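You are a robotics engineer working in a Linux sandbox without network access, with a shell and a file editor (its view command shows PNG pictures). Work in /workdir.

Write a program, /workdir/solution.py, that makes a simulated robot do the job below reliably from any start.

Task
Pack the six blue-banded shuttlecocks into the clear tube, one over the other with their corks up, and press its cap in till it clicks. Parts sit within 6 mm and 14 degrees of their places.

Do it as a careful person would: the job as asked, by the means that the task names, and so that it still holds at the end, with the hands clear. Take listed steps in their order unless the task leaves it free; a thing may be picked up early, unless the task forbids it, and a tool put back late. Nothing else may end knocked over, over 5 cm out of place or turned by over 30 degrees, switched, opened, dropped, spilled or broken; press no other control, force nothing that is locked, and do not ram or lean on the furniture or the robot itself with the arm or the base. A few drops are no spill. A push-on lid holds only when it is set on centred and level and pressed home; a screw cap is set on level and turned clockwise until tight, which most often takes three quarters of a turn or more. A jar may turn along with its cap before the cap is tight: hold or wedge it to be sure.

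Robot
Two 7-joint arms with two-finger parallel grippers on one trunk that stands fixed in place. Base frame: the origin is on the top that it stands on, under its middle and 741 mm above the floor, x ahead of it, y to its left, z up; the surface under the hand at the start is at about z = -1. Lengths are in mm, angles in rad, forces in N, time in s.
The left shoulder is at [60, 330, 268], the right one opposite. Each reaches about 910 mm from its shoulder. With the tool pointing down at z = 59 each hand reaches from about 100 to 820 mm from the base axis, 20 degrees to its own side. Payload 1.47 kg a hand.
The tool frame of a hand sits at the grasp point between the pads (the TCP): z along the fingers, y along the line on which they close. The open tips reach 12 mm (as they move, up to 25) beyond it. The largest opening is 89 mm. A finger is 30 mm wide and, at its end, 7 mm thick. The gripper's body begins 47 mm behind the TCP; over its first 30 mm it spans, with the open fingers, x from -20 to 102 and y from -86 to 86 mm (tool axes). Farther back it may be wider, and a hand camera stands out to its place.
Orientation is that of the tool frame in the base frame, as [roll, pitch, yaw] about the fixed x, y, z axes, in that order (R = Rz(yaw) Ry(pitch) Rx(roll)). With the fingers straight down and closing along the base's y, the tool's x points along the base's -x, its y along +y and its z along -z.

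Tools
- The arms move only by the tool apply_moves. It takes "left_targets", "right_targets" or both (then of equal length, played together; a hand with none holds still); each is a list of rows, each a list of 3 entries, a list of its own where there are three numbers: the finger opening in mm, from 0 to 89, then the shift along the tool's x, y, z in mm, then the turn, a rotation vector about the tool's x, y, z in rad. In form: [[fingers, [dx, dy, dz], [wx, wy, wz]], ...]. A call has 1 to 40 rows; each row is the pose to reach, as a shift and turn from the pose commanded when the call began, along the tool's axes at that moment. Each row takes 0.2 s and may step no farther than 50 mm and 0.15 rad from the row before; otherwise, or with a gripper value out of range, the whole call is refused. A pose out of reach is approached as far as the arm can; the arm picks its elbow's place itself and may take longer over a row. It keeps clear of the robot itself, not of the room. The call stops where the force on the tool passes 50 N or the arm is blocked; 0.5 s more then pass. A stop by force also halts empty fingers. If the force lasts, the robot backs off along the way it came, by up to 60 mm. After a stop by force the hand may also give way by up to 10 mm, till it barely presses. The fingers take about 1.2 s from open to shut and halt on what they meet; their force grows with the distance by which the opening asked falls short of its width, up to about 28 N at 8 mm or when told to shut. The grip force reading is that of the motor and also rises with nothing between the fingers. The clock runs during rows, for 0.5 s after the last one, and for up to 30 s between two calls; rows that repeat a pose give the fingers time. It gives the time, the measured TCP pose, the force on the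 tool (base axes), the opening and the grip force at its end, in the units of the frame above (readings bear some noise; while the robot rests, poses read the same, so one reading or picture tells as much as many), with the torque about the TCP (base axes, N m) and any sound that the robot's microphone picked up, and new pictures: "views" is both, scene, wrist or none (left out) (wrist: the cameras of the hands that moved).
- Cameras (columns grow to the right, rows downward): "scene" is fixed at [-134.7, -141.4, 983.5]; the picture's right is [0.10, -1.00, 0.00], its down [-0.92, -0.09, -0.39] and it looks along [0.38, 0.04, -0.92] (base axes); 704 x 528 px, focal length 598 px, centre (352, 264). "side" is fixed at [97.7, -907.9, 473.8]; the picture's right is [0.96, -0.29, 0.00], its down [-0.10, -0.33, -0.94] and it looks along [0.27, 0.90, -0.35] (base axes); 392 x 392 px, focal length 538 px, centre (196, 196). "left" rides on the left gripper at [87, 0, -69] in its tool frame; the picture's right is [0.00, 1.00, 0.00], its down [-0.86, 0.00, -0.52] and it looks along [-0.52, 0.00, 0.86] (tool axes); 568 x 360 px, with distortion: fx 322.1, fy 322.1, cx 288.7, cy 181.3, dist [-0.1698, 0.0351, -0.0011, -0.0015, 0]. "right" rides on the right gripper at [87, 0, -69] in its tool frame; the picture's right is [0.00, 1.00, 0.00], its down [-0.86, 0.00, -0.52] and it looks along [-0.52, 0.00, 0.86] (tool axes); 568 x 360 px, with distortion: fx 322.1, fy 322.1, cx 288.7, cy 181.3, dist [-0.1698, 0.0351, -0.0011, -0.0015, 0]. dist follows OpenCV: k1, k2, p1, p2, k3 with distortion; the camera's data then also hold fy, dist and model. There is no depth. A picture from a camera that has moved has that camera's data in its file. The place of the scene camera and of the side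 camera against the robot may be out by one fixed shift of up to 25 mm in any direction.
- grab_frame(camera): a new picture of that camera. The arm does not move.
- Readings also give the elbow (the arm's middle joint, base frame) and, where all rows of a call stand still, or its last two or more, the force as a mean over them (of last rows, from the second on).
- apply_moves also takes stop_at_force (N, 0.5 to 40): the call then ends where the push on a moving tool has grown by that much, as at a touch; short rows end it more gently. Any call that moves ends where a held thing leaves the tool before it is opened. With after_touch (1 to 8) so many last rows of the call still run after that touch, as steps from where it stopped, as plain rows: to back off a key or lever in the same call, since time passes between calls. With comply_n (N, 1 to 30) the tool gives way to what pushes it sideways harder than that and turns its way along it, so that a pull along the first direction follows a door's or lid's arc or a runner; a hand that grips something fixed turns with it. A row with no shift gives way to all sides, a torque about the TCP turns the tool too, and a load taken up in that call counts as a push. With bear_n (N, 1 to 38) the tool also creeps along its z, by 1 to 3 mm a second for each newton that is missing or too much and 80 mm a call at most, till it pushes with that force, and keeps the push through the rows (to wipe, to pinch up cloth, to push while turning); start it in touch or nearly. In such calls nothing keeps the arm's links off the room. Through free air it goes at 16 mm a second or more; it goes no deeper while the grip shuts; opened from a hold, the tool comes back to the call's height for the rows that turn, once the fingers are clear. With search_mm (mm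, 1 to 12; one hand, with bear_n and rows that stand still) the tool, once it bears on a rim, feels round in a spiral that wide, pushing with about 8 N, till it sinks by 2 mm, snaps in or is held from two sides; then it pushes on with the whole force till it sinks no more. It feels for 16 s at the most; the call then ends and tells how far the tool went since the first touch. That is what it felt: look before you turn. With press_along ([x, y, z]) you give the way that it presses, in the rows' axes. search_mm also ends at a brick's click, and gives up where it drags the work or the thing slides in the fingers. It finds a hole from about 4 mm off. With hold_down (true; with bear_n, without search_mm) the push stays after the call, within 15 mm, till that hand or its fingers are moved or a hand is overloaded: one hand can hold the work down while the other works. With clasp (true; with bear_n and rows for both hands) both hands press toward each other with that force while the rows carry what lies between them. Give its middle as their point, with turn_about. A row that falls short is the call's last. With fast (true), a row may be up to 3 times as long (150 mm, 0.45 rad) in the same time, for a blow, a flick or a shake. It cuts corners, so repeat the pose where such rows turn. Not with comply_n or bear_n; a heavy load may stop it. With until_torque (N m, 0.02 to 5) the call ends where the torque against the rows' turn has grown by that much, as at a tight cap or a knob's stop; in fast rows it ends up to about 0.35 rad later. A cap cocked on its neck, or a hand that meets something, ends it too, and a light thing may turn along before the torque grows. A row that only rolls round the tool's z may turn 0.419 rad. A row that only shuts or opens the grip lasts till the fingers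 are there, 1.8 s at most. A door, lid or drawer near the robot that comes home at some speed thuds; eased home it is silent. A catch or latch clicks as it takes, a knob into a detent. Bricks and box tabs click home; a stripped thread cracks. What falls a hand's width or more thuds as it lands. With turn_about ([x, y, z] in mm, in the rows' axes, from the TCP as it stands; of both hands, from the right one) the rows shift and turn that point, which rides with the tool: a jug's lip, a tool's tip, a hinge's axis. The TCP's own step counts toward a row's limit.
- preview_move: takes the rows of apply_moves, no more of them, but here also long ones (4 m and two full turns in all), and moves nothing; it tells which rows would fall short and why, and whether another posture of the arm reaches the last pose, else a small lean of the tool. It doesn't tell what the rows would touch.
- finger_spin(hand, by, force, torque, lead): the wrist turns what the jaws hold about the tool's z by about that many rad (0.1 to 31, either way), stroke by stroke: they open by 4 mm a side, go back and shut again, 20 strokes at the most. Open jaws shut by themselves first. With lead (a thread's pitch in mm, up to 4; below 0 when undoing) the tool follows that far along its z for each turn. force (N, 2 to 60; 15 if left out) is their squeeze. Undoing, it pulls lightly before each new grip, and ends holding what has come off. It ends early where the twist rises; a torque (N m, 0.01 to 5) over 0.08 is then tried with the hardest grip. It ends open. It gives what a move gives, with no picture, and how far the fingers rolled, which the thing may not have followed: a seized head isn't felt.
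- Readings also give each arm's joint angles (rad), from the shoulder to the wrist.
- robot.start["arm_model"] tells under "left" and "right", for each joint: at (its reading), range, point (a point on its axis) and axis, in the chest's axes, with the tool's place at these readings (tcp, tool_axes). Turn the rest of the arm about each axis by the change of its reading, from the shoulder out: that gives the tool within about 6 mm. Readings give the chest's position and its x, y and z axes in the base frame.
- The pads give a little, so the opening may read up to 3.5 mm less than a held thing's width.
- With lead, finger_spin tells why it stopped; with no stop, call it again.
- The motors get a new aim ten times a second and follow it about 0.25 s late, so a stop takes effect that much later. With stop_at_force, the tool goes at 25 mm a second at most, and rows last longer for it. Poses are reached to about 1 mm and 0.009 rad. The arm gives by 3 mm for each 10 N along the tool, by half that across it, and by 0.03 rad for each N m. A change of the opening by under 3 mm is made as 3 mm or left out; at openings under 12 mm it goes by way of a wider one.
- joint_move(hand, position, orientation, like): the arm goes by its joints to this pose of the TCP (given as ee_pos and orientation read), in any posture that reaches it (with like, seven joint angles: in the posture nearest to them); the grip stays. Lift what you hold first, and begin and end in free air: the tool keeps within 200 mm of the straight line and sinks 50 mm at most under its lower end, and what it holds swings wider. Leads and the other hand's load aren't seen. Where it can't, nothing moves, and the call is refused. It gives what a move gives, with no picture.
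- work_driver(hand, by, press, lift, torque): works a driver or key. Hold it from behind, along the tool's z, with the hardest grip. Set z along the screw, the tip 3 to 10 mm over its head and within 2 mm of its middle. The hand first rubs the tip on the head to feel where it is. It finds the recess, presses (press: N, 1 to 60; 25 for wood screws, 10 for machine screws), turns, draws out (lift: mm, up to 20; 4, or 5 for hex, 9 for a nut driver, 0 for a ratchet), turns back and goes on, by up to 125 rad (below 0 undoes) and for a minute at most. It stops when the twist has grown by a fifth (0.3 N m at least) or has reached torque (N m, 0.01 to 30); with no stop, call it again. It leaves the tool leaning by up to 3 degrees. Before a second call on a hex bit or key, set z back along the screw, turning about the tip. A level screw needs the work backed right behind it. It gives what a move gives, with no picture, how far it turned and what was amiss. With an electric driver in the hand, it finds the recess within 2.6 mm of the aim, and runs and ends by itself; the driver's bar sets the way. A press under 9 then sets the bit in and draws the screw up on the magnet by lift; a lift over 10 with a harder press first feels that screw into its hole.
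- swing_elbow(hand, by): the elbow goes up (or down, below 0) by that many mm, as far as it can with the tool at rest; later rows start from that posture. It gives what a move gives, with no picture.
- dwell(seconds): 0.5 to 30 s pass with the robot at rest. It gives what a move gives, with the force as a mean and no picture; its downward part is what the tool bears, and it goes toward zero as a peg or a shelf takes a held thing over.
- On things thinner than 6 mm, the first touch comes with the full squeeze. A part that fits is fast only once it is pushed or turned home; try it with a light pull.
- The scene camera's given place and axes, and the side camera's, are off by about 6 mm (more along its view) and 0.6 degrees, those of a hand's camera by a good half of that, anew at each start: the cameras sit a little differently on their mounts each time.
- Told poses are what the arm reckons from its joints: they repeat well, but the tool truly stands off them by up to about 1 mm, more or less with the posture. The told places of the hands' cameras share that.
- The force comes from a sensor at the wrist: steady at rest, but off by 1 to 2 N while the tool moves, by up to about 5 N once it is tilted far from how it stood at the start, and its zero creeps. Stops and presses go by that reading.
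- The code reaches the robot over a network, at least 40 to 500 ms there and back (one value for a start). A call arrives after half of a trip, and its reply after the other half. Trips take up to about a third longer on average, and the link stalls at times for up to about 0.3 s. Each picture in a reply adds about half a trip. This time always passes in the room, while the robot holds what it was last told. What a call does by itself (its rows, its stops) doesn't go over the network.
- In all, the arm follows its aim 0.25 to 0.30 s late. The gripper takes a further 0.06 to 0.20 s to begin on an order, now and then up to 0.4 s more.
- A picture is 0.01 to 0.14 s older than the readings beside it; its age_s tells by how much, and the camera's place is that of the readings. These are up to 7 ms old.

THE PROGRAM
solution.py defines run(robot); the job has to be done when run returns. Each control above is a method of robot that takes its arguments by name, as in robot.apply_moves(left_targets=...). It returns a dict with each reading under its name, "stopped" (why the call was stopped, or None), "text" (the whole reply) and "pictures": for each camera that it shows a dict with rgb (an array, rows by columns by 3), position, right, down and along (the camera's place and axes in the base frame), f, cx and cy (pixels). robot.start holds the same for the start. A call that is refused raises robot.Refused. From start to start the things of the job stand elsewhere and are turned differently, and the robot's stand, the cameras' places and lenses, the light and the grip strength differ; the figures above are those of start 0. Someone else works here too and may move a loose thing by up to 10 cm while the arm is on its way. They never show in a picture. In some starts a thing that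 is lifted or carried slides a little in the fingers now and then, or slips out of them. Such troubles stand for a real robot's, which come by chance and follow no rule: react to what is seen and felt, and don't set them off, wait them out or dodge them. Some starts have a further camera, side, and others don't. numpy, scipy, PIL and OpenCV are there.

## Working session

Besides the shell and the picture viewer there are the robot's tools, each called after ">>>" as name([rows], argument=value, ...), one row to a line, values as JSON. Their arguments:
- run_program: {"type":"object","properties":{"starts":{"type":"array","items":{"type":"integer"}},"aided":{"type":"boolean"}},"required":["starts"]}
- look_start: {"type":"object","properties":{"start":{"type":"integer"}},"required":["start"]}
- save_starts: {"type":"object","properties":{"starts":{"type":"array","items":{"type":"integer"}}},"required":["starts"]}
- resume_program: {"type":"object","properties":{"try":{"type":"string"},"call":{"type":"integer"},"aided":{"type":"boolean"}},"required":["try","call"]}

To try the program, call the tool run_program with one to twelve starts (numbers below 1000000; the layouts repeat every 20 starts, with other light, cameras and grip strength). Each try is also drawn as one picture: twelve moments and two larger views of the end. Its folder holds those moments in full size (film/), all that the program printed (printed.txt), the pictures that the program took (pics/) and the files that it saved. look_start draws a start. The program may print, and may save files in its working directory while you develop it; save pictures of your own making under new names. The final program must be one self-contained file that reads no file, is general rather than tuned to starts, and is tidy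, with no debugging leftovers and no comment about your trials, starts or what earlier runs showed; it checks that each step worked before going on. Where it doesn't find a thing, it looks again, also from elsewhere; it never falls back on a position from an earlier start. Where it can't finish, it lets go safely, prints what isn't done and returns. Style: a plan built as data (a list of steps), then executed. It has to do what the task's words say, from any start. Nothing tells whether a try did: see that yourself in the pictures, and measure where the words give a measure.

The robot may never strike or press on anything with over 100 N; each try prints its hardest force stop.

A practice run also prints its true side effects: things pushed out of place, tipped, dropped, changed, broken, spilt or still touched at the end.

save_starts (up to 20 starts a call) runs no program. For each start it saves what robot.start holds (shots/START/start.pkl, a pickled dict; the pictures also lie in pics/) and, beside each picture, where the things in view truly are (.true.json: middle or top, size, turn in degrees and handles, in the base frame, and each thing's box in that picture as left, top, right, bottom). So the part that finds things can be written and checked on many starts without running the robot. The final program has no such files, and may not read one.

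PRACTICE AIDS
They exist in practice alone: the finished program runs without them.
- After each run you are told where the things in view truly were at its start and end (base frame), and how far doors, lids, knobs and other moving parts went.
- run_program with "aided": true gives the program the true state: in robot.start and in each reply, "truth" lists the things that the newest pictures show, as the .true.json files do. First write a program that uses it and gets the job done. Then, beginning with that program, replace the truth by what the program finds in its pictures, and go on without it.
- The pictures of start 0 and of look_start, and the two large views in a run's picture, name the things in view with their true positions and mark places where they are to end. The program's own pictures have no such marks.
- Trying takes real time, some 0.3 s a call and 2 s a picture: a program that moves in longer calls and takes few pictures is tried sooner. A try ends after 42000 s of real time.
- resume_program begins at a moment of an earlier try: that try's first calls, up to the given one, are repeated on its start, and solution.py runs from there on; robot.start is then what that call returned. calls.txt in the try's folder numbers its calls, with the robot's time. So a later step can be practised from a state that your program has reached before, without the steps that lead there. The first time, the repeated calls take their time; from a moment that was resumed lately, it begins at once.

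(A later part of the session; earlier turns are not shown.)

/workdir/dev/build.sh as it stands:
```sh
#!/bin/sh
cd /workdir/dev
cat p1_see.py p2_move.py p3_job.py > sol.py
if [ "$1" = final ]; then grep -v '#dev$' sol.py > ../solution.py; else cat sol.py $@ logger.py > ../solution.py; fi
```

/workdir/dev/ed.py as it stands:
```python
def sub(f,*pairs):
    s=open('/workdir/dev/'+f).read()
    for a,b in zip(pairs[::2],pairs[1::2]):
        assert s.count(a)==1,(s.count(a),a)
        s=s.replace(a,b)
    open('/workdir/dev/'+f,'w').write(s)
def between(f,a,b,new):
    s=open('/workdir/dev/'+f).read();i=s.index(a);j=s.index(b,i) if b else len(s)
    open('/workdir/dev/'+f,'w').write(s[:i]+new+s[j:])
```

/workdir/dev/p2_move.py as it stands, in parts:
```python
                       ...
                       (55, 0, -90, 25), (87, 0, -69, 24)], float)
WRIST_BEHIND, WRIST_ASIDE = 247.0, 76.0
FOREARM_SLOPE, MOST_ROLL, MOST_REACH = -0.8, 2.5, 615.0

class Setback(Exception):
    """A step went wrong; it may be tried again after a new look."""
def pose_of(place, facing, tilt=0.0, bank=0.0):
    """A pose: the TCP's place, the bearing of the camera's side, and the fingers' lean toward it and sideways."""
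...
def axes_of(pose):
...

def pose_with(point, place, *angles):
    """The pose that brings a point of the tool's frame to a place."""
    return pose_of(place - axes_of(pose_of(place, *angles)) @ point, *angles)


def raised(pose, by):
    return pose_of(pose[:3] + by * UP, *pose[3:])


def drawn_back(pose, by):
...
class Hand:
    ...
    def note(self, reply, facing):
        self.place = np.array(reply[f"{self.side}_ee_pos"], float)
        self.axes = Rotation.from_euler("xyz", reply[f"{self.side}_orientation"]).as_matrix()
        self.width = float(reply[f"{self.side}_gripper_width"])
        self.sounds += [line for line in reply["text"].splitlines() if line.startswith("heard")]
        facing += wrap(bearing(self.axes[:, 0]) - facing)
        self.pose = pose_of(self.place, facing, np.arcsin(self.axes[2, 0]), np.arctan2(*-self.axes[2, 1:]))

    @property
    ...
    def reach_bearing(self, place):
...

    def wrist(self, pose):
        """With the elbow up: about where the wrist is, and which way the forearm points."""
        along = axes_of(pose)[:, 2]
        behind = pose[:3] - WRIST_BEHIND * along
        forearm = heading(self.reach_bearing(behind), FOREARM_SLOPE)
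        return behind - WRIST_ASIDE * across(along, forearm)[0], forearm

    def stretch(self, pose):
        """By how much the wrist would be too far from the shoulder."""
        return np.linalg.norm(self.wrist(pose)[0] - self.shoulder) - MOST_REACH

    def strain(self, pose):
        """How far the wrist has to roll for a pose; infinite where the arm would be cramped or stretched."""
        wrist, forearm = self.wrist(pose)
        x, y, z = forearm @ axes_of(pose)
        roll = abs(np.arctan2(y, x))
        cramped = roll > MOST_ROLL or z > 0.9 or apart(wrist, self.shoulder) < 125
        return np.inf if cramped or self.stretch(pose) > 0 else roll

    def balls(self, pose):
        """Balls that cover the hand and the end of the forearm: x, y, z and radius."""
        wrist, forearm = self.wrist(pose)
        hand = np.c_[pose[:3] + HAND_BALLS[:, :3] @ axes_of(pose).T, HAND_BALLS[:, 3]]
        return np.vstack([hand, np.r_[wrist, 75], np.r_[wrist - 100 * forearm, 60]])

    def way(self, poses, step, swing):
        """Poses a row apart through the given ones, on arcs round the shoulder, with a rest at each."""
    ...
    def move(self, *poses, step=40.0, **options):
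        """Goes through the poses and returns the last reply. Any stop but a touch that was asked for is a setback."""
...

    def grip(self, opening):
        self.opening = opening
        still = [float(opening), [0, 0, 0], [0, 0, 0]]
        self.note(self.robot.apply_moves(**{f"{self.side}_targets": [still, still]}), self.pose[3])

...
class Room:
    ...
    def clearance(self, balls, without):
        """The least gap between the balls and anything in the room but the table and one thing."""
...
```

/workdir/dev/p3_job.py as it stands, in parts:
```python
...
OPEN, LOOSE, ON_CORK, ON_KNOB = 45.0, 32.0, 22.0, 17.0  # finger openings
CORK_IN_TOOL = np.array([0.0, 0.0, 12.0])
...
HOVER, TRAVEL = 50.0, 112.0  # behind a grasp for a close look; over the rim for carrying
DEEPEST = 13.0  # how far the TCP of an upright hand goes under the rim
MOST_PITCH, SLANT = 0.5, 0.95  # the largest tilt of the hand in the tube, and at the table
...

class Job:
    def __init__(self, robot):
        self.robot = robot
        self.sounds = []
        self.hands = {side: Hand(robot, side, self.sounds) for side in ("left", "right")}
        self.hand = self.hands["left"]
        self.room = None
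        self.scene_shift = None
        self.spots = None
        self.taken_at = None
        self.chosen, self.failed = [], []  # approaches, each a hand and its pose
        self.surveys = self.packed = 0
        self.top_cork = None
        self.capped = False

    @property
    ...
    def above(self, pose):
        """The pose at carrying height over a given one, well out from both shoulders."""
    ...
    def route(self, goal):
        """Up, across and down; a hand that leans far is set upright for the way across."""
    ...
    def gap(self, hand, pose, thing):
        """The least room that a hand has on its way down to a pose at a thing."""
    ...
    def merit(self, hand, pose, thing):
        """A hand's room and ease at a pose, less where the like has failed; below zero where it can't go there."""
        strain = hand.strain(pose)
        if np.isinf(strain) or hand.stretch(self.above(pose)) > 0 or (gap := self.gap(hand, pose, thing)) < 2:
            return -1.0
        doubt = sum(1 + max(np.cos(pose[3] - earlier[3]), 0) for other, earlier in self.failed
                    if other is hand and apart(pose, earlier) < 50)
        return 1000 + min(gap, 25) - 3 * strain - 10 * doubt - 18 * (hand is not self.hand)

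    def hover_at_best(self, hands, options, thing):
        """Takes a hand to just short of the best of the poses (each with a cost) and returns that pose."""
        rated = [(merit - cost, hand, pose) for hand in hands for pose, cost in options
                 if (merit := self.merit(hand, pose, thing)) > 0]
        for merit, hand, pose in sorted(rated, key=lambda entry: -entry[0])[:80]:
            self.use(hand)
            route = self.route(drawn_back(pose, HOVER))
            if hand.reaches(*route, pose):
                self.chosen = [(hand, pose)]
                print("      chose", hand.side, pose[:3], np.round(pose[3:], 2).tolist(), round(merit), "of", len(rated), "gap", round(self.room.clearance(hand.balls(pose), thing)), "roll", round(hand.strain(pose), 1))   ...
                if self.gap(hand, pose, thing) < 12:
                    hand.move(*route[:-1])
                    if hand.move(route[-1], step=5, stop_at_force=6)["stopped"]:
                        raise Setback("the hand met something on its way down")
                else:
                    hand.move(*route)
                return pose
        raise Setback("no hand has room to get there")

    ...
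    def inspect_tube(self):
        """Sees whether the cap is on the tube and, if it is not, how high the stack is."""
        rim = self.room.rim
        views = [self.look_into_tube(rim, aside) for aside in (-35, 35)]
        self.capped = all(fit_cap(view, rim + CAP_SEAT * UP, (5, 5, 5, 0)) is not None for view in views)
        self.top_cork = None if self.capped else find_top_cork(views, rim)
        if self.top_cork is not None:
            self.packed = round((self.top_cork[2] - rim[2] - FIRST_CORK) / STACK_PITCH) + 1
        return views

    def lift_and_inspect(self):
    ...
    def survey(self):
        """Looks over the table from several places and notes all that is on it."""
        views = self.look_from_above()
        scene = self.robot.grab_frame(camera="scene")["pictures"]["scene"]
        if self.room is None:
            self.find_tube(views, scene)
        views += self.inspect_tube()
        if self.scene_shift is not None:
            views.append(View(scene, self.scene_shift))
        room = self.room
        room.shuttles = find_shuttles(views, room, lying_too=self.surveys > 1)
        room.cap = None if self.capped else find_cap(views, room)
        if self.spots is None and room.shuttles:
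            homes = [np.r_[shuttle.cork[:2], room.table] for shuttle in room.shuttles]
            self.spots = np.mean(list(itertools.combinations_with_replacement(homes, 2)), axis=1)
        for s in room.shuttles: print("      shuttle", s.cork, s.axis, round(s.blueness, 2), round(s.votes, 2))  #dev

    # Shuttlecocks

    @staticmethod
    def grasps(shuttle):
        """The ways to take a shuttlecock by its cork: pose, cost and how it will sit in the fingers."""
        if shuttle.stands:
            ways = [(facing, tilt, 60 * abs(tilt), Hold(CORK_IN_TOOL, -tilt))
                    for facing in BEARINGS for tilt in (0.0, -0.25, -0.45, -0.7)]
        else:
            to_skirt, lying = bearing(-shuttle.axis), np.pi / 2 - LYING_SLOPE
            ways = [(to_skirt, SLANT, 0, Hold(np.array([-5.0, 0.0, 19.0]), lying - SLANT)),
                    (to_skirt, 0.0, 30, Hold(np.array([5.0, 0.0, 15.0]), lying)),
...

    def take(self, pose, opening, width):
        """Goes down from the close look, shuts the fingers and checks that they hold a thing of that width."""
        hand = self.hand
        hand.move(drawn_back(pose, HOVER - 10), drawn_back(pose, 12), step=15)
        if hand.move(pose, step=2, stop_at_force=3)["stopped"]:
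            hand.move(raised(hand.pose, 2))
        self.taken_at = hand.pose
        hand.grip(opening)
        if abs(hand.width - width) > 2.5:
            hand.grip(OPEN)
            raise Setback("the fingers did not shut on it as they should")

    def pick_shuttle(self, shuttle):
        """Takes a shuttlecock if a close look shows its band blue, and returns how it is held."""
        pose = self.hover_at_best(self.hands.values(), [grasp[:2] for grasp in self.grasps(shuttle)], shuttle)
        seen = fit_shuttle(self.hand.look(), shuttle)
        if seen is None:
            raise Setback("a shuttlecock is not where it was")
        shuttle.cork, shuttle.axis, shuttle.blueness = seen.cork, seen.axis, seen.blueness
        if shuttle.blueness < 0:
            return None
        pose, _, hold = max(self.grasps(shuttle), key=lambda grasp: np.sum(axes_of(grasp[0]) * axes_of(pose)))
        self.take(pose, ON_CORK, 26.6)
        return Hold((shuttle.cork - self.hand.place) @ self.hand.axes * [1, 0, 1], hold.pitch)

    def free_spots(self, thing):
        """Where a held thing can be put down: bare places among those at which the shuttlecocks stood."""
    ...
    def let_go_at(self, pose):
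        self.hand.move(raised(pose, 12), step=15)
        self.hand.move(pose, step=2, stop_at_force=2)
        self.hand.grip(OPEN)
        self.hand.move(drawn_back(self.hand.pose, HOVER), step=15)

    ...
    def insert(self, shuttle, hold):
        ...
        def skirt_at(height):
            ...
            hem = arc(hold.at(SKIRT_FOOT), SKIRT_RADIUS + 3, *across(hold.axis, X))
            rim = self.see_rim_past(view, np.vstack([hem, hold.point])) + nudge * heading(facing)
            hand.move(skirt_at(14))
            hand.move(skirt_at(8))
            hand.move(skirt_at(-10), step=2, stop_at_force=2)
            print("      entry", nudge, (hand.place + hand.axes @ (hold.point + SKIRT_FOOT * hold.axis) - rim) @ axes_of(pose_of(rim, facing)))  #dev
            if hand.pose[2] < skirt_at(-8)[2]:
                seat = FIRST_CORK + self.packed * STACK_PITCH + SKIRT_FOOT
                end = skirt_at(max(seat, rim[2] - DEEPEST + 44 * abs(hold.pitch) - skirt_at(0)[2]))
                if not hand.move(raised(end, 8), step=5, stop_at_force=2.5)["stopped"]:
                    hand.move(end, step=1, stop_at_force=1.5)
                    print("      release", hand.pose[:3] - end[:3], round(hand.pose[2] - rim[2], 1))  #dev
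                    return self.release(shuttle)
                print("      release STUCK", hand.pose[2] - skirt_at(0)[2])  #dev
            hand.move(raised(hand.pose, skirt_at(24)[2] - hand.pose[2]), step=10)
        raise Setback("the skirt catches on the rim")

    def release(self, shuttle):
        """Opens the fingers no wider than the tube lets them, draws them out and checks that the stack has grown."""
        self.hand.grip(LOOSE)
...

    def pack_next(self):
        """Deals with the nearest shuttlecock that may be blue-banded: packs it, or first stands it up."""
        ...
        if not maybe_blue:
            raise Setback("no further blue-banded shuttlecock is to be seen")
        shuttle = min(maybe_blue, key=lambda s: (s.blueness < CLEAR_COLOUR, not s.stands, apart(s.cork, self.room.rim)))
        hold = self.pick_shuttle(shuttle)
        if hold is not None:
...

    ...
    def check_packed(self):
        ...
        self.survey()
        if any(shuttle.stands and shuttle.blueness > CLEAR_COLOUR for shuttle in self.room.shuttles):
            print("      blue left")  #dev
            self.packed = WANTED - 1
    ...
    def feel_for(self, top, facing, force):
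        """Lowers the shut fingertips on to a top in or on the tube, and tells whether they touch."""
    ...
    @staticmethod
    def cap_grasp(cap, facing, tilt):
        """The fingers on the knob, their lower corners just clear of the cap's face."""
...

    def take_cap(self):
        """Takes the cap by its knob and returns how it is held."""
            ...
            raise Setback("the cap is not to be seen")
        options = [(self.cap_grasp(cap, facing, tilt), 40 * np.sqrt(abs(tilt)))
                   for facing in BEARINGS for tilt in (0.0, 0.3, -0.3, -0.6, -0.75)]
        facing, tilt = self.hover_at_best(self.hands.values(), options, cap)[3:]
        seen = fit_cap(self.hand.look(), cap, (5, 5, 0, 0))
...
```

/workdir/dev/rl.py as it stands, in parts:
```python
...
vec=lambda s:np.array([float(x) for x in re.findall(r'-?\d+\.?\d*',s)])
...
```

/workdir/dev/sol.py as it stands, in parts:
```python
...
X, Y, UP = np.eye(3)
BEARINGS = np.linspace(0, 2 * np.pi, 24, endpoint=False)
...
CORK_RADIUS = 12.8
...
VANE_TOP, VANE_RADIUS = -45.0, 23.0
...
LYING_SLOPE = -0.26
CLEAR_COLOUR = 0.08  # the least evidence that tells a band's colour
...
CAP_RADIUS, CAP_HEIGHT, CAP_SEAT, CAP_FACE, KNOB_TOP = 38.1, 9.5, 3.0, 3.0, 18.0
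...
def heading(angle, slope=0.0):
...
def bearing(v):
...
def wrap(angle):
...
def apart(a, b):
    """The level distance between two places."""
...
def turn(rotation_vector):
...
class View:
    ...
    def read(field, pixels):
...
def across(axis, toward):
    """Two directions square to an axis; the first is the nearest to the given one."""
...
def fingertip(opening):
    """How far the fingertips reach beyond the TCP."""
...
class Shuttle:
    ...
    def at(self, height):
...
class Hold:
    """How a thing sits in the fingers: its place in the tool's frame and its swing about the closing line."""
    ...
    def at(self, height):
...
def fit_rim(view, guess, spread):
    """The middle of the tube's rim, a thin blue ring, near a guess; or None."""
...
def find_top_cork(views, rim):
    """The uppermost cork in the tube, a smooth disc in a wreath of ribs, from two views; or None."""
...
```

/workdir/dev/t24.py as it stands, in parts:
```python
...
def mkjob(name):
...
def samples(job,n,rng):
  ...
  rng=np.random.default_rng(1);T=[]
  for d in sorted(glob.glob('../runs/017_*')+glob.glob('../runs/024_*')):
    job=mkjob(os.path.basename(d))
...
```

```bash
cd /workdir/dev; python - <<'P'
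from ed import *
sub('p2_move.py','''def pose_with(''','''def angles_of(axes):
    return bearing(axes[:, 0]), np.arcsin(axes[2, 0]), np.arctan2(*-axes[2, 1:])


def pose_with(''','''        facing += wrap(bearing(self.axes[:, 0]) - facing)
        self.pose = pose_of(self.place, facing, np.arcsin(self.axes[2, 0]), np.arctan2(*-self.axes[2, 1:]))
''','''        self.pose = pose_of(self.place, *angles_of(self.axes))
        self.pose[3] = facing + wrap(self.pose[3] - facing)
''')
between('p3_job.py','    @staticmethod\n    def grasps','    def take(','')
between('p3_job.py','    @staticmethod\n    def cap_grasp','    def take_cap(','')
s=open('p3_job.py').read().replace('self.grasps(','shuttle_grasps(').replace('self.cap_grasp(','cap_grasp(');open('p3_job.py','w').write(s)
sub('p3_job.py','class Job:','''def shuttle_grasps(shuttle):
    """The ways to take a shuttlecock by its cork, the handiest first: pose, cost and how it will sit in the fingers."""
    if shuttle.stands:
        for tilt, facing in itertools.product((0.0, -0.25, -0.45, -0.7), BEARINGS):
            yield pose_with(CORK_IN_TOOL, shuttle.cork, facing, tilt), -60 * tilt, Hold(CORK_IN_TOOL, -tilt)
        return
    ways = [(1, SLANT), (1, 0.6), *itertools.product((1, -1), (0.0, -0.25, 0.25, -0.5, 0.5))]
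    for bank, (side, tilt) in itertools.product((0.0, -0.15, 0.15, -0.3, 0.3), ways):
        axes = turn(bank * shuttle.axis) @ axes_of(pose_of(shuttle.cork, bearing(-side * shuttle.axis), tilt))
        along = 5 * side - 12 * np.sin(tilt)
        # How far the fingertips can go past the cork's middle before a corner nears the table.
        depth = (CORK_RADIUS - 1.5 - np.abs(axes[2]) @ (15, 24, 0) - along * axes[2, 0]) / -axes[2, 2]
        hold = Hold(np.array([along, 0.0, fingertip(ON_CORK) - min(depth, 9.5)]),
                    side * (np.pi / 2 - LYING_SLOPE) - tilt)
        if depth > 3.5:
            cost = 0 if tilt == SLANT else 40 - depth
            yield pose_with(hold.point, shuttle.cork, *angles_of(axes)), cost, hold


def cap_grasp(cap, facing, tilt):
    """The fingers on the knob, their lower corners just clear of the cap's face."""
    lean = np.sin(tilt)
    on_tips = Hold(np.array([-15 * lean, 0.0, fingertip(ON_KNOB)]), -tilt)
    return pose_with(on_tips.at(-CAP_FACE - 1.3 - 15 * (abs(lean) - lean ** 2)), cap, facing, tilt)


class Job:''','shuttle_grasps(Shuttle(cork, axis))[0][0]','next(shuttle_grasps(Shuttle(cork, axis)))[0]',
'(gap := self.gap(hand, pose, thing)) < 2:','(gap := self.gap(hand, pose, thing)) < -6:',
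'1000 + min(gap, 25) - 3','1000 + min(gap, 25) - 100 * (gap < 2) - 3',
'''        hand.move(drawn_back(pose, HOVER - 10), drawn_back(pose, 12), step=15)
''','''        hand.creep(drawn_back(pose, HOVER - 10), drawn_back(pose, 12))
''','''                    if hand.move(route[-1], step=5, stop_at_force=6)["stopped"]:
                        raise Setback("the hand met something on its way down")
''','''                    hand.creep(route[-1])
''','self.hand.move(raised(pose, 12), step=15)\n        self.hand.move(pose','self.hand.move(raised(pose, 12), step=5, stop_at_force=6)\n        self.hand.move(pose',
'''        shuttle = min(maybe_blue, key=lambda s: (s.blueness < CLEAR_COLOUR, not s.stands, apart(s.cork, self.room.rim)))
''','''        maybe_blue.sort(key=lambda s: (s.blueness < CLEAR_COLOUR, not s.stands, apart(s.cork, self.room.rim)))
        shuttle = next(filter(self.has_room_at, maybe_blue), maybe_blue[0])
''','''    def pack_next(self):''','''    def has_room_at(self, shuttle):
        return any(self.merit(hand, pose, shuttle) > 0 and self.gap(hand, pose, shuttle) > 2
                   for pose, _, _ in shuttle_grasps(shuttle) for hand in self.hands.values())

    def pack_next(self):''')
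between('p3_job.py','                end = skirt_at(max','            hand.move(raised(hand.pose, skirt_at(24)','''                deepest = rim[2] - DEEPEST + 44 * abs(hold.pitch) - skirt_at(0)[2]
                return self.release(shuttle, skirt_at(max(seat, deepest)))
''')
between('p3_job.py','    def release(','    def has_room_at','''    def release(self, shuttle, pose):
        """Goes on down, lets go and checks that the stack has grown by one.

        A skirt that is in the tube is never drawn back, since its feathers can lift the tube out of its holder.
        """
        hand = self.hand
        for force in (2.5, 4.0, 6.0):
            if not hand.move(raised(pose, 8), step=5, stop_at_force=force)["stopped"]:
                hand.move(pose, step=1, stop_at_force=1.5)
                break
            print("      release STUCK", hand.pose[2] - pose[2])  #dev
        print("      release", hand.pose[:3] - pose[:3], round(hand.pose[2] - self.room.rim[2], 1))  #dev
        hand.grip(LOOSE)
        if hand.width < LOOSE - 1.5:  # the fingers have met the tube's wall
            hand.grip(hand.width - 3)
        self.room.shuttles.remove(shuttle)
        self.packed = expected = self.packed + 1
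        self.lift_and_inspect()
        if self.packed > expected:
            self.push_down_top()
        if self.top_cork is None or self.packed < expected:
            raise Setback("the stack has not grown")
        self.packed = expected

    def push_down_top(self):
        """Eases a shuttlecock that hangs high in the tube on its way."""
        if self.feel_for(self.top_cork + CORK_RADIUS * UP, self.hand.reach_bearing(self.room.rim), 4.0):
            print("      release HIGH")  #dev
        self.lift_and_inspect()

''')
P
sed -n '/def find_tube/,/def survey/p' p3_job.py | head -5
```

```text
    def find_tube(self, views, scene):
        rims = [rim for rim in map(find_rim, [*reversed(views), View(scene)]) if rim is not None]
        rim = find_rim(self.look_into_tube(rims[0])) if rims else None
        if rim is None:
            raise Setback("the tube is not to be seen")
```

```bash
cd /workdir/dev; python - <<'P'
from ed import *
between('p3_job.py','    def push_down_top','    def has_room_at','')
sub('p3_job.py','''        if self.packed > expected:
            self.push_down_top()
''','','''        if any(shuttle.stands and shuttle.blueness > CLEAR_COLOUR for shuttle in self.room.shuttles):
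''','''        for _ in range(sum(shuttle.stands and shuttle.blueness > CLEAR_COLOUR for shuttle in self.room.shuttles)):
''','''        self.top_cork = None if self.capped else find_top_cork(views, rim)
''','''        self.tube_seen = self.capped or any(fit_rim(view, rim, (5, 5, 0)) is not None for view in views)
        if not self.tube_seen:
            raise Setback("the tube is not where it was")
        self.top_cork = None if self.capped else find_top_cork(views, rim)
''','''        if self.room is None:
            self.find_tube''','''        if not self.tube_seen:
            self.find_tube''','        self.capped = False\n','        self.tube_seen = self.capped = False\n')
sub('p2_move.py','''    def grip(self, opening):''','''    def creep(self, *poses):
        """Goes slowly through poses that leave little room."""
        if self.move(*poses, step=5, stop_at_force=6)["stopped"]:
            raise Setback("the hand met something on its way down")

    def grip(self, opening):''')
P
./build.sh x3.py; cat > t25.py <<'P'
from t24 import *
rng=np.random.default_rng(1);T=[]
for d in sorted(glob.glob('../runs/017_*')+glob.glob('../runs/024_*')):
    job=mkjob(os.path.basename(d))
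    for s in samples(job,10,rng):
        G=list(S.shuttle_grasps(s))
        assert all(np.allclose(S.axes_of(p)@h.axis,s.axis,atol=1e-6) for p,c,h in G)
        T.append(max(job.merit(h,p,None) for p,c,_ in G for h in job.hands.values()))
T=np.array(T);print((T>950).mean(),(T>0).mean(),len(G))
print([(round(p[4],2),round(p[5],2),h.point[::2].round(1).tolist()) for p,c,h in G if p[5]>-.01].__repr__().replace('np.float64',''))
P
python t25.py
```

```text
0.86 0.92 32
[((0.95), (-0.0), [-4.8, 19.6]), ((0.6), (-0.0), [-1.8, 20.0]), ((0.0), (-0.0), [5.0, 15.2]), ((-0.25), (-0.0), [8.0, 15.2]), ((0.25), (-0.0), [2.0, 17.3]), ((-0.5), (-0.0), [10.8, 15.2]), ((0.5), (-0.0), [-0.8, 19.6]), ((0.0), (-0.0), [-5.0, 15.2]), ((-0.25), (-0.0), [-2.0, 17.3]), ((0.25), (-0.0), [-8.0, 15.2]), ((-0.5), (-0.0), [0.8, 19.6]), ((0.5), (-0.0), [-10.8, 15.2]), ((0.0), (0.14), [5.0, 16.8]), ((-0.24), (0.15), [8.0, 18.3]), ((0.25), (0.15), [2.0, 20.9]), ((-0.49), (0.16), [10.8, 18.0]), ((-0.0), (0.14), [-5.0, 16.8]), ((-0.25), (0.15), [-2.0, 20.9]), ((0.24), (0.15), [-8.0, 18.3]), ((0.49), (0.16), [-10.8, 18.0]), ((0.01), (0.29), [5.0, 20.3]), ((-0.01), (0.29), [-5.0, 20.3])]
```

```bash
cd /workdir/dev; sed -i 's/along = 5 \* side - 12 \* np.sin(tilt)/along = np.clip(5 * side - 12 * np.sin(tilt), -8, 8)/' p3_job.py; ./build.sh x3.py; python -c "import sol"
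```

```text
(no output)
```

>>> run_program(starts=[18,21,23,24,26,27], aided=true)

```text
start 18: the program ran to its end; ended at 540 s after 260 calls; force stops 0; side effects: none; picture: runs/026_start18/film.png
truly, at the start (base frame, mm): 
truly, at the end (base frame, mm): blue-banded shuttlecock middle [374.0, -24.0, 76.0], turned -122.0 degrees; blue-banded shuttlecock middle [375.0, -24.0, 151.0], turned -164.0 degrees; blue-banded shuttlecock middle [375.0, -24.0, 101.0], turned 51.0 degrees; blue-banded shuttlecock middle [296.0, -16.0, 22.0], turned 131.0 degrees; blue-banded shuttlecock middle [373.0, -25.0, 51.0], turned -120.0 degrees; blue-banded shuttlecock middle [375.0, -24.0, 126.0], turned -83.0 degrees; blue tube cap middle [145.0, -90.0, 10.0], turned -76.0 degrees; leaflet middle [503.0, 553.0, 129.0], turned -81.0 degrees; bare shuttlecock head middle [267.0, 516.0, 49.0], turned -81.0 degrees; flight feather middle [304.0, 414.0, 33.0], turned 9.0 degrees; flight feather middle [308.0, 382.0, 33.0], turned 9.0 degrees; flight feather middle [244.0, 403.0, 33.0], turned 9.0 degrees; flight feather middle [314.0, 351.0, 33.0], turned 9.0 degrees; flight feather middle [249.0, 371.0, 33.0], turned 9.0 degrees; flight feather middle [255.0, 341.0, 33.0], turned 9.0 degrees; flight feather middle [318.0, 319.0, 33.0], turned 9.0 degrees
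pack shuttlecock 2: INJECTED drop in row 3
pack shuttlecock 4: INJECTED drop in row 2
pack shuttlecock 6: no hand has room to get there
pack shuttlecock 6: no hand has room to get there
pack shuttlecock 6: no hand has room to get there
pack shuttlecock 6: no hand has room to get there
pack shuttlecock 6: no hand has room to get there
Not done: pack shuttlecock 6; check the stack; straighten the stack; set the cap on the tube; press the cap in; take the hands awa

start 21: the program ran to its end; ended at 528 s after 237 calls; force stops 0; side effects: none; picture: runs/026_start21/film.png
truly, at the start (base frame, mm): 
truly, at the end (base frame, mm): blue-banded shuttlecock middle [310.0, -137.0, 50.0], turned -153.0 degrees; blue-banded shuttlecock middle [311.0, -138.0, 150.0], turned -80.0 degrees; blue-banded shuttlecock middle [310.0, -138.0, 125.0], turned 13.0 degrees; blue-banded shuttlecock middle [310.0, -138.0, 100.0], turned 62.0 degrees; blue-banded shuttlecock middle [310.0, -139.0, 75.0], turned -149.0 degrees; blue-banded shuttlecock middle [209.0, -387.0, 16.0], turned -98.0 degrees; blue tube cap middle [184.0, -114.0, 9.0], turned 125.0 degrees; bare shuttlecock head middle [416.0, 402.0, 48.0], turned -103.0 degrees; spoilt feather middle [394.0, -625.0, 11.0], turned -103.0 degrees; spoilt feather middle [417.0, -635.0, 11.0], turned -100.0 degrees; waste tray middle [422.0, -647.0, 23.0], turned -103.0 degrees; flight feather middle [352.0, 306.0, 32.0], turned -13.0 degrees; spoilt feather middle [432.0, -643.0, 11.0], turned -103.0 degrees; green-banded shuttlecock middle [176.0, -338.0, 38.0], turned 132.0 degrees; spoilt feather middle [454.0, -652.0, 11.0], turned -100.0 degrees; flight feather middle [412.0, 293.0, 32.0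], turned -13.0 degrees
pack shuttlecock 1: INJECTED drop in row 2
pack shuttlecock 5: INJECTED drop in row 4
pack shuttlecock 6: no further blue-banded shuttlecock is to be seen
pack shuttlecock 6: no hand has room to get there
pack shuttlecock 6: no hand has room to get there
pack shuttlecock 6: no hand has room to get there
pack shuttlecock 6: no hand has room to get there
Not done: pack shuttlecock 6; check the stack; straighten the stack; set the cap on the tube; press the cap in; take the hands awa

start 23: the program ran to its end; ended at 675 s after 265 calls; force stops 0; side effects: none; picture: runs/026_start23/film.png
truly, at the start (base frame, mm): 
truly, at the end (base frame, mm): blue-banded shuttlecock middle [341.0, 28.0, 72.0], turned -60.0 degrees; blue-banded shuttlecock middle [341.0, 28.0, 147.0], turned -122.0 degrees; blue-banded shuttlecock middle [341.0, 29.0, 122.0], turned 9.0 degrees; blue-banded shuttlecock middle [342.0, 28.0, 47.0], turned 88.0 degrees; blue-banded shuttlecock middle [498.0, -73.0, 31.0], turned 7.0 degrees; blue-banded shuttlecock middle [342.0, 28.0, 97.0], turned -113.0 degrees; blue tube cap middle [146.0, 117.0, 6.0], turned -171.0 degrees; leaflet middle [479.0, 603.0, 125.0], turned -82.0 degrees; flight feather middle [278.0, 467.0, 29.0], turned 8.0 degrees; bare shuttlecock head middle [243.0, 569.0, 46.0], turned -82.0 degrees; flight feather middle [282.0, 435.0, 29.0], turned 8.0 degrees; flight feather middle [288.0, 403.0, 29.0], turned 8.0 degrees; flight feather middle [218.0, 457.0, 29.0], turned 8.0 degrees; flight feather middle [223.0, 425.0, 29.0], turned 8.0 degrees; flight feather middle [291.0, 371.0, 29.0], turned 8.0 degrees; flight feather middle [228.0, 395.0, 29.0], turned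 8.0 degrees
pack shuttlecock 1: INJECTED drop in row 6
pack shuttlecock 5: INJECTED drop in row 8
pack shuttlecock 5: stopped in row 34 (left hand): the arm was blocked (hand on something outside); the commanded pose is now the 
pack shuttlecock 6: no further blue-banded shuttlecock is to be seen
pack shuttlecock 6: no further blue-banded shuttlecock is to be seen
pack shuttlecock 6: no further blue-banded shuttlecock is to be seen
pack shuttlecock 6: no further blue-banded shuttlecock is to be seen
pack shuttlecock 6: no further blue-banded shuttlecock is to be seen
Not done: pack shuttlecock 6; check the stack; straighten the stack; set the cap on the tube; press the cap in; take the hands awa

start 24: the program ran to its end; ended at 538 s after 252 calls; force stops 0; side effects: none; picture: runs/026_start24/film.png
truly, at the start (base frame, mm): 
truly, at the end (base frame, mm): 
pack shuttlecock 3: INJECTED drop in row 7
pack shuttlecock 4: INJECTED drop in row 2
Traceback (most recent call last):
  File "solution.py", line 1213, in run
  File "solution.py", line 1151, in run
  File "solution.py", line 1140, in carry_out
  File "solution.py", line 1058, in set_cap
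  File "solution.py", line 1035, in take_cap
ValueError: too many values to unpack (expected 2)

start 26: the program ran to its end; ended at 392 s after 203 calls; force stops 0; side effects: none; picture: runs/026_start26/film.png
truly, at the start (base frame, mm): 
truly, at the end (base frame, mm): blue-banded shuttlecock middle [291.0, -170.0, 45.0], turned -133.0 degrees; blue-banded shuttlecock middle [292.0, -171.0, 119.0], turned -88.0 degrees; blue-banded shuttlecock middle [292.0, -171.0, 94.0], turned 17.0 degrees; blue-banded shuttlecock middle [292.0, -170.0, 70.0], turned 82.0 degrees; blue-banded shuttlecock middle [349.0, -228.0, 11.0], turned 163.0 degrees; blue-banded shuttlecock middle [284.0, -281.0, 11.0], turned 69.0 degrees; blue tube cap middle [109.0, -25.0, 4.0], turned 43.0 degrees; bare shuttlecock head middle [392.0, 370.0, 43.0], turned -103.0 degrees; spoilt feather middle [378.0, -657.0, 6.0], turned -103.0 degrees; green-banded shuttlecock middle [158.0, -371.0, 33.0], turned 132.0 degrees; leaflet middle [464.0, -268.0, 123.0], turned -104.0 degrees; waste tray middle [407.0, -679.0, 18.0], turned -103.0 degrees
pack shuttlecock 1: INJECTED drop in row 5
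pack shuttlecock 4: INJECTED drop in row 7
pack shuttlecock 5: no hand has room to get there
pack shuttlecock 5: no hand has room to get there
pack shuttlecock 5: no hand has room to get there
pack shuttlecock 5: no hand has room to get there
pack shuttlecock 5: no hand has room to get there
Not done: pack shuttlecock 5; pack shuttlecock 6; check the stack; straighten the stack; set the cap on the tube; press the cap in

start 27: the program ran to its end; ended at 391 s after 203 calls; force stops 0; side effects: none; picture: runs/026_start27/film.png
truly, at the start (base frame, mm): 
truly, at the end (base frame, mm): 
pack shuttlecock 2: INJECTED drop in row 1
pack shuttlecock 5: INJECTED drop in row 1
Traceback (most recent call last):
  File "solution.py", line 1213, in run
  File "solution.py", line 1151, in run
  File "solution.py", line 1140, in carry_out
  File "solution.py", line 1058, in set_cap
  File "solution.py", line 1035, in take_cap
ValueError: too many values to unpack (expected 2)
```

```bash
cd /workdir/dev; sed -i 's/options, cap)\[3:\]/options, cap)[3:5]/' p3_job.py; ./rep.sh 026; grep -B14 -A3 "^pack shuttlecock 5: stopped" ../runs/026_start23/full.txt | cut -c1-260; python - <<'P'
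import cv2,numpy as np,glob
ims=[]
for s in (18,21,23,26):
    f=sorted(glob.glob(f'../runs/026_start{s}/pics/*scene.png'))[-1];ims.append(cv2.imread(f)[40:440,90:690])
cv2.imwrite('../tmp/a.png',np.vstack([np.hstack(ims[:2]),np.hstack(ims[2:])]))
P
```

```text
026_start18 r r r l l2 r r r r r r10 r9 r r | lean - 1 1 0 2 1 1 1 1 1 1 1 | dz 6 sc 0.89 | catch []  | swing 1.0 slide 1 sh 0.77 | thr 0.93 | seat [] short 
026_start21 r2 r r r4 r r r r4 r4 | lean - - 1 5 5 2 1 1 1 0 1 0 | dz 6 sc 0.36 | catch [(0.0, 1.9)]  | swing 2.3 slide 1 sh 0.66 | thr 0.88 | seat [] short 
026_start23 r2 r r r l l4 l10 l9 l10 l9 l | lean - - 1 1 3 2 2 1 1 1 1 1 1 | dz 6 sc 0.37 | catch []  | swing 0.6 slide 1 sh 0.76 | thr 0.91 | seat [] short 
026_start24 r2 r r r r r r r r r r r r r10 r9 r l | lean - 1 3 4 5 5 1 1 2 2 | dz 6 sc 0.89 | catch []  | swing 0.7 slide 0 sh 0.75 | thr 0.98 | seat [] short 
026_start26 r2 r r4 r r2 r | lean - - 0 2 1 2 2 1 1 1 1 | dz 5 sc 0.36 | catch []  | swing 0.6 slide 1 sh 0.67 | thr 0.93 | seat [] short 
026_start27 r4 r4 l l l l r r2 l | lean - 1 1 3 5 3 1 1 1 1 | dz 6 sc 0.86 | catch []  | swing 0.3 slide 1 sh 0.55 | thr 0.93 | seat [] short 
      cap votes [([146.0, 116.0], 3.21), ([572.0, -208.0], 0.4)]
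      shuttle [ 288.  -206.    62.7] [0. 0. 1.] -0.26 1.97
      shuttle [336.  150.   62.7] [0. 0. 1.] -0.1 1.02
      shuttle [496.  330.    3.5] [-0.8 -0.5 -0.3] 0.66 0.87
   # 144 348.4 use/park r [333.1, -516.3, 418.8] f-0.60 t-0.00 F [-0.2, -0.1, 0.2] w 45.6 q [-0.3 -0.5 -0.2  1.9 -0.1  1.7  0.1] 
      chose left [484.6 323.4  18.8] [0.52, 0.95, -0.0] 1001 of 22 gap 48 roll 2.1
   # 146 355.6 pick_shuttle/hover_at_best l [450.3, 304.2, 47.4] f0.52 t0.95 F [-0.1, -0.1, -0.5] w 45.2 q [-1.3 -1.3  1.8  2.9 -0.5 -0.5  2. ] 
   # 147 pic 38 pack_next/pick_shuttle ['left']
      fit [499.9 331.7   3.5] [3.9 1.7 0. ] [-2.69, 1.0, 0.55]
   # 148 359.6 take/creep l [479.3, 321.7, 26.2] f0.46 t0.95 F [-0.2, 0.0, -0.5] w 45.2 q [-1.5 -1.4  1.9  2.8 -0.4 -0.7  2. ] 
   # 149 362.2 pick_shuttle/take l [488.0, 325.7, 18.5] f0.45 t0.95 F [-0.1, 0.1, -0.2] w 45.2 q [-1.5 -1.5  1.9  2.8 -0.4 -0.8  2. ] 
   # 150 364.8 take/grip l [488.0, 324.7, 19.2] f0.45 t0.95 F [-0.3, 0.1, -0.1] w 26.1 q [-1.5 -1.5  1.9  2.8 -0.4 -0.8  2. ] 
      chose left [444.  249.2  72. ] [6.02, -0.88, 0.0] 1024 of 83 gap 55 roll 0.0
   # 152 373.1 set_down/hover_at_best l [479.4, 240.0, 341.1] f-0.26 t-0.86 F [-0.9, -0.2, 0.2] w 26.1 q [ 0.3  0.7 -0.1  0.8 -0.   2.5 -0.1] ['the left wrist leant on something, up to 46 N', 'hardest press of base, trunk or arm so far: 45 N', 'stops so far: 1
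pack shuttlecock 5: stopped in row 34 (left hand): the arm was blocked (hand on something outside); the commanded pose is now the measured one
   # 153 381.7 carry_out/free_hand l [451.8, 307.0, 47.1] f0.45 t0.95 F [-0.2, -0.1, -0.6] w 26.1 q [-0.1  0.1  0.4  2.8 -2.2  0.8  2.8] ['the left wrist leant on something, up to 12 N', 'hardest press of base, trunk or arm so far: 45 N', 'stops so far: 1']
   # 154 384.6 free_hand/let_go_at l [488.6, 326.0, 30.7] f0.45 t0.94 F [-0.3, 0.0, -0.6] w 26.1 q [-0.2  0.2  0.4  2.7 -2.3  0.8  2.8] ['hardest press of base, trunk or arm so far: 45 N', 'stops so far: 1']
   # 155 386.6 free_hand/let_go_at l [488.0, 325.7, 24.7] f0.45 t0.94 F [-0.2, 0.0, -0.4] w 26.1 q [-0.2  0.3  0.4  2.6 -2.3  0.8  2.8] ['hardest press of base, trunk or arm so far: 45 N', 'stops so far: 1', 'TOUCH']
```

View /workdir/tmp/a.png

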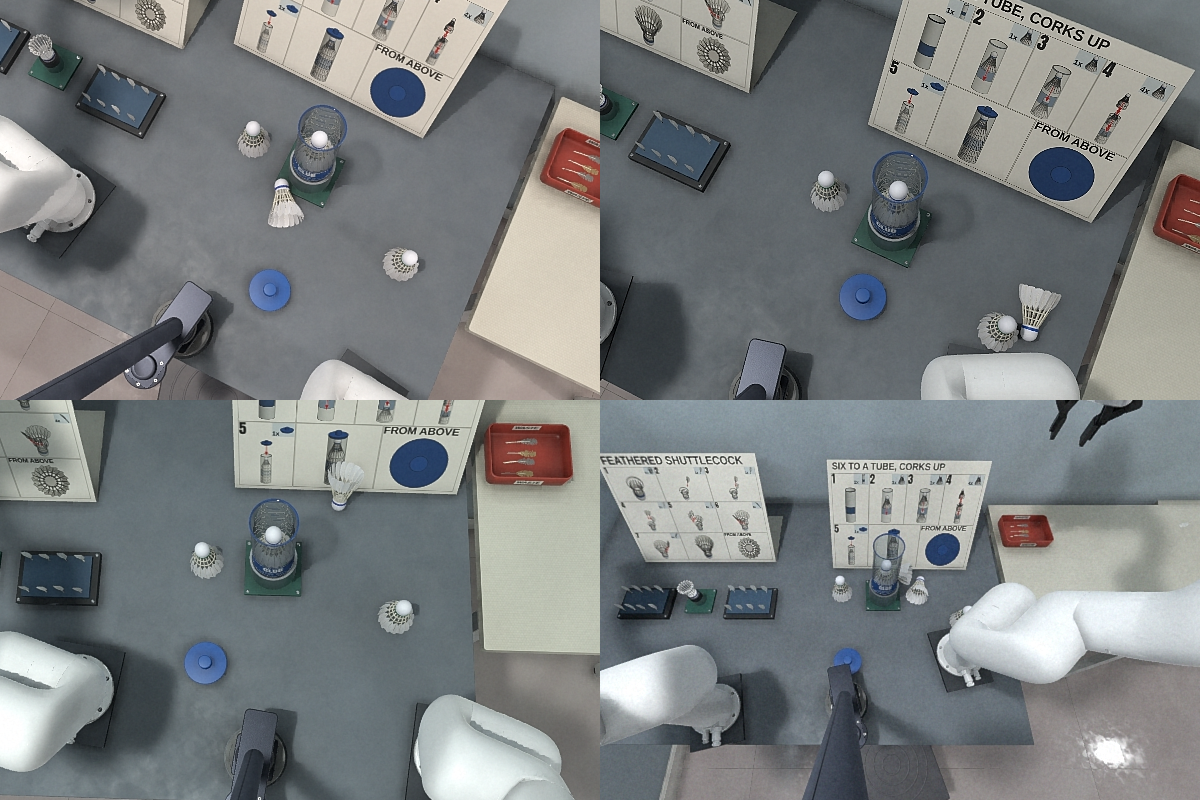

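```bash
cd /workdir/dev; python - <<'P'
from ed import *
between('p2_move.py','    def wrist(','    def balls(','''    def wrist(self, pose):
        """With the elbow up: about where the wrist is, and which way the forearm points."""
        along = axes_of(pose)[:, 2]
        wrist = behind = pose[:3] - WRIST_BEHIND * along
        for _ in range(2):
            reach = np.linalg.norm(wrist - self.shoulder)
            bend = np.arccos(min((reach ** 2 + FOREARM ** 2 - UPPER_ARM ** 2) / (2 * reach * FOREARM), 1))
            slope = np.arcsin((wrist - self.shoulder)[2] / reach) - bend - FOREARM_CRANK
            forearm = heading(self.reach_bearing(wrist), slope)
            wrist = behind - WRIST_ASIDE * across(along, forearm)[0]
        return wrist, forearm

    def overreaches(self, pose):
        """Whether the arm would be stretched, or the hand folded back on to it."""
        wrist, forearm = self.wrist(pose)
        return np.linalg.norm(wrist - self.shoulder) > MOST_REACH or forearm @ axes_of(pose)[:, 2] < np.cos(MOST_FOLD)

    def strain(self, pose):
        """How far the wrist has to roll for a pose; infinite where the arm would be cramped or would overreach."""
        wrist, forearm = self.wrist(pose)
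        x, y, z = forearm @ axes_of(pose)
        roll = abs(np.arctan2(y, x))
        cramped = roll > MOST_ROLL or z > 0.97 or apart(wrist, self.shoulder) < 125
        return np.inf if cramped or self.overreaches(pose) else roll

''')
sub('p2_move.py','''WRIST_BEHIND, WRIST_ASIDE = 247.0, 76.0
FOREARM_SLOPE, MOST_ROLL, MOST_REACH = -0.8, 2.5, 615.0''','''UPPER_ARM, FOREARM, FOREARM_CRANK, WRIST_BEHIND, WRIST_ASIDE = 298.0, 351.0, 0.22, 247.0, 76.0
MOST_REACH, MOST_FOLD, MOST_ROLL = 615.0, 2.25, 2.5''')
sub('p3_job.py','hand.stretch(self.above(pose)) > 0','hand.overreaches(self.above(pose))')
P
./build.sh x3.py; cat > t26.py <<'P'
from t24 import *
job=mkjob('024_start14');A=[]
for f in glob.glob('../runs/0[12]*/full.txt'):
    for l in open(f):
        m=re.search(r' ([lr]) (\[[^]]*\]) f(\S+) t(\S+) F .* q (\[[^]]*\])(.*)',l)
        if m:
            h=job.hands['left' if m[1]=='l' else 'right'];q=vec(m[5]);p=S.pose_of(vec(m[2]),float(m[3]),float(m[4]))
            w,fo=h.wrist(p);x,y,z=fo@S.axes_of(p)
            A.append([abs(q[5]),np.arccos(z),abs(q[6]),abs(np.arctan2(y,x)),q[2],q[5],p[4],'leant' in m[6]])
A=np.array(A);print(len(A))
for lo,hi in((0,.5),(.5,1),(1,9)):
    B=A[(abs(A[:,4])>=lo)&(abs(A[:,4])<hi)];print(len(B),np.percentile(B[:,0]-B[:,1],[1,50,99]),np.percentile(B[:,2]-B[:,3],[1,50,99]))
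print(A[np.argsort(-A[:,0])[:6]]);print(A[np.argsort(A[:,1])[:3]]);print(A[A[:,6]>.9][::4])
P
python t26.py; grep -h "preview" ../runs/026_*/full.txt | sed 's/.*preview \([a-z]*\) .*(row [0-9]*: \([^;]*\);.*/\1 \2/' | sort | uniq -c; grep -l leant ../runs/0*/full.txt
```

```text
6266
4932 [-0.05  0.01  0.1 ] [-0.2   0.03  0.3 ]
1184 [-0.05  0.03  0.17] [-0.5   0.1   0.49]
150 [-0.5   0.12  0.52] [-1.13  0.21  0.73]
[[ 2.5   2.51  0.1   0.05 -0.1   2.5  -0.86  1.  ]
 [ 2.2   2.02  0.3   0.26  0.7   2.2  -0.6   0.  ]
 [ 2.1   1.67  0.8   0.    2.4   2.1   0.    0.  ]
 [ 2.1   2.06  0.    0.    0.4   2.1  -0.6   0.  ]
 [ 2.1   2.08  0.    0.    0.6   2.1  -0.6   0.  ]
 [ 2.1   1.67  0.9   0.    2.4   2.1  -0.    0.  ]]
[[0.4  0.38 0.4  0.03 1.2  0.4  0.   0.  ]
 [0.4  0.38 0.3  0.21 1.1  0.4  0.   0.  ]
 [0.5  0.39 0.4  0.03 1.2  0.5  0.   0.  ]]
[[ 0.5   0.79  0.6   2.73  0.8  -0.5   0.96  0.  ]
 [ 1.5   1.32  2.8   2.63 -0.6   1.5   0.95  0.  ]
 [ 0.5   0.78  2.    2.78  1.8  -0.5   0.95  0.  ]
 [ 0.8   0.75  2.8   2.81  0.4   0.8   0.95  1.  ]
 [ 0.7   0.72  2.8   2.77  0.4   0.7   0.94  0.  ]
 [ 0.8   0.76  2.8   2.9   0.4   0.8   0.95  0.  ]
 [ 0.3   0.61  0.7   1.34  0.7   0.3   0.94  0.  ]
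 [ 0.5   1.04  2.3   2.75  2.1   0.5   0.95  0.  ]
 [ 1.    0.95  2.8   2.79 -0.3   1.    0.96  0.  ]
 [ 1.2   1.01  3.    2.9  -0.9   1.2   0.95  0.  ]]
      1 left joint 7 at its end (1 is at the shoulder)
     15 left the arm would meet the other arm
      1 left the arm would meet the robot's body
      4 right joint 7 at its end (1 is at the shoulder)
      9 right the arm would meet the other arm
      1 right the arm would meet the robot's body
../runs/026_start23/full.txt
```

```bash
cd /workdir/dev; python - <<'P'
from ed import *
sub('p3_job.py','''    def pack_next(self):
        """Deals with the nearest shuttlecock that may be blue-banded: packs it, or first stands it up."""
''','''    def rake_out(self, shuttle):
        """Sets the shut fingers behind the flare of a lying shuttlecock and draws it into the open."""
        hook = shuttle.at(VANE_TOP + 8) + 27 * UP
        pulls = [85 * heading(bearing(-shuttle.axis) + veer) for veer in (0.0, -0.3, 0.3, -0.6, 0.6)]
        pull = max(pulls, key=lambda pull: min(self.room.clearance(np.r_[hook + pull, 0][None], shuttle), 90))
        options = []
        for facing, tilt in itertools.product(BEARINGS, (0.0, -0.3, 0.3, -0.6)):
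            pose = pose_with(fingertip(0) * UP, hook, facing, tilt)
            options.append((pose, 10 * abs(tilt) - min(self.gap(self.hand, shifted(pose, pull), shuttle), 15)))
        pose = self.hover_at_best(self.hands.values(), options, shuttle)
        self.hand.grip(0.0)
        self.hand.creep(pose, shifted(pose, pull))
        self.hand.move(drawn_back(self.hand.pose, HOVER), step=15)
        self.survey()

    def pack_next(self):
        """Deals with the nearest shuttlecock that may be blue-banded: packs it, or first frees it or stands it up."""
''','''        shuttle = next(filter(self.has_room_at, maybe_blue), maybe_blue[0])
        hold = self.pick_shuttle(shuttle)
        if hold is not None:
''','''        shuttle = next(filter(self.has_room_at, maybe_blue), maybe_blue[0])
        if not shuttle.stands and not self.has_room_at(shuttle):
            self.rake_out(shuttle)
        elif (hold := self.pick_shuttle(shuttle)) is not None:
''')
sub('p2_move.py','''def raised(pose, by):
    return pose_of(pose[:3] + by * UP, *pose[3:])
''','''def shifted(pose, by):
    return pose_of(pose[:3] + by, *pose[3:])


def raised(pose, by):
    return shifted(pose, by * UP)
''','2.25, 2.5','2.25, 2.6','met something on its way down','met something on its way')
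P
./build.sh x3.py; cat > t27.py <<'P'
from t24 import *
for d in sorted(glob.glob('../runs/017_*')+glob.glob('../runs/024_*')+glob.glob('../runs/026_*')):
    job=mkjob(os.path.basename(d));room=job.room;F=job.free_spots(None);n={}
    for side,h in job.hands.items():
        n[side]=0
        for spot in F[::2]:
            for f in BEARINGS[::2]:
                s=S.Shuttle(spot+35*heading(f)+13*UP,heading(f,LYING_SLOPE))
                n[side]+=job.merit(h,next(S.shuttle_grasps(s))[0],None)>950
    room.shuttles=job.all
    print(d[8:],len(F),{k:int(v) for k,v in n.items()},[int(max(job.merit(h,p,s)-c for p,c,_ in S.shuttle_grasps(s) for h in job.hands.values())) for s in job.all if s.blueness>0])
P
python t27.py
```

```text
017_start10 8 {'left': 0, 'right': 0} [1006, 1011, 1024, 1024, 1024, 1006]
017_start11 12 {'left': 0, 'right': 0} [1006, 1005, 1024, 1009, 1024, 1023]
017_start12 10 {'left': 0, 'right': 1} [1021, 1002, 1024, 1024, 1009, 1015]
017_start13 14 {'left': 1, 'right': 0} [1005, 1006, 1003, 1024, 1024, 1024]
017_start6 9 {'left': 0, 'right': 2} [989, 991, 1023, 1024, 1009, 1024]
017_start8 11 {'left': 0, 'right': 0} [996, 1006, 1024, 1024, 1024, 980]
017_start9 10 {'left': 1, 'right': 1} [1020, 1009, 1023, 1023, 1024, 1024]
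024_start14 9 {'left': 1, 'right': 1} [1024, 1024, 1006, 989, 1023, 1024]
024_start15 11 {'left': 0, 'right': 1} [1006, 1022, 1024, 1024, 1015, 1020]
024_start16 7 {'left': 0, 'right': 1} [1006, 1007, 1024, 1009, 1023, 1024]
024_start17 10 {'left': 1, 'right': 0} [993, 1006, 1020, 1024, 1009, 1024]
024_start18 13 {'left': 1, 'right': 1} [1005, 1006, 1024, 1009, 1024, 1024]
024_start19 10 {'left': 0, 'right': 1} [995, 1006, 1024, 997, 1024, 1024]
024_start28 10 {'left': 0, 'right': 0} [1006, 994, 1024, 982, 1024, 1024]
024_start33 15 {'left': 2, 'right': 1} [1005, 1006, 1024, 1024, 1003, 1024]
026_start18 13 {'left': 1, 'right': 1} [1005, 1006, 1024, 1009, 1024, 1024]
026_start21 10 {'left': 0, 'right': 1} [990, 1006, 1020, 1024, 1022, 1024]
026_start23 12 {'left': 1, 'right': 2} [1006, 1009, 997, 1024, 1024, 1024]
026_start24 12 {'left': 1, 'right': 1} [1006, 989, 1024, 1018, 1024, 1024]
026_start26 9 {'left': 0, 'right': 2} [989, 991, 1023, 1008, 1024, 1024]
026_start27 7 {'left': 0, 'right': 1} [1024, 1021, 1004, 1008, 1014, 1024]
```

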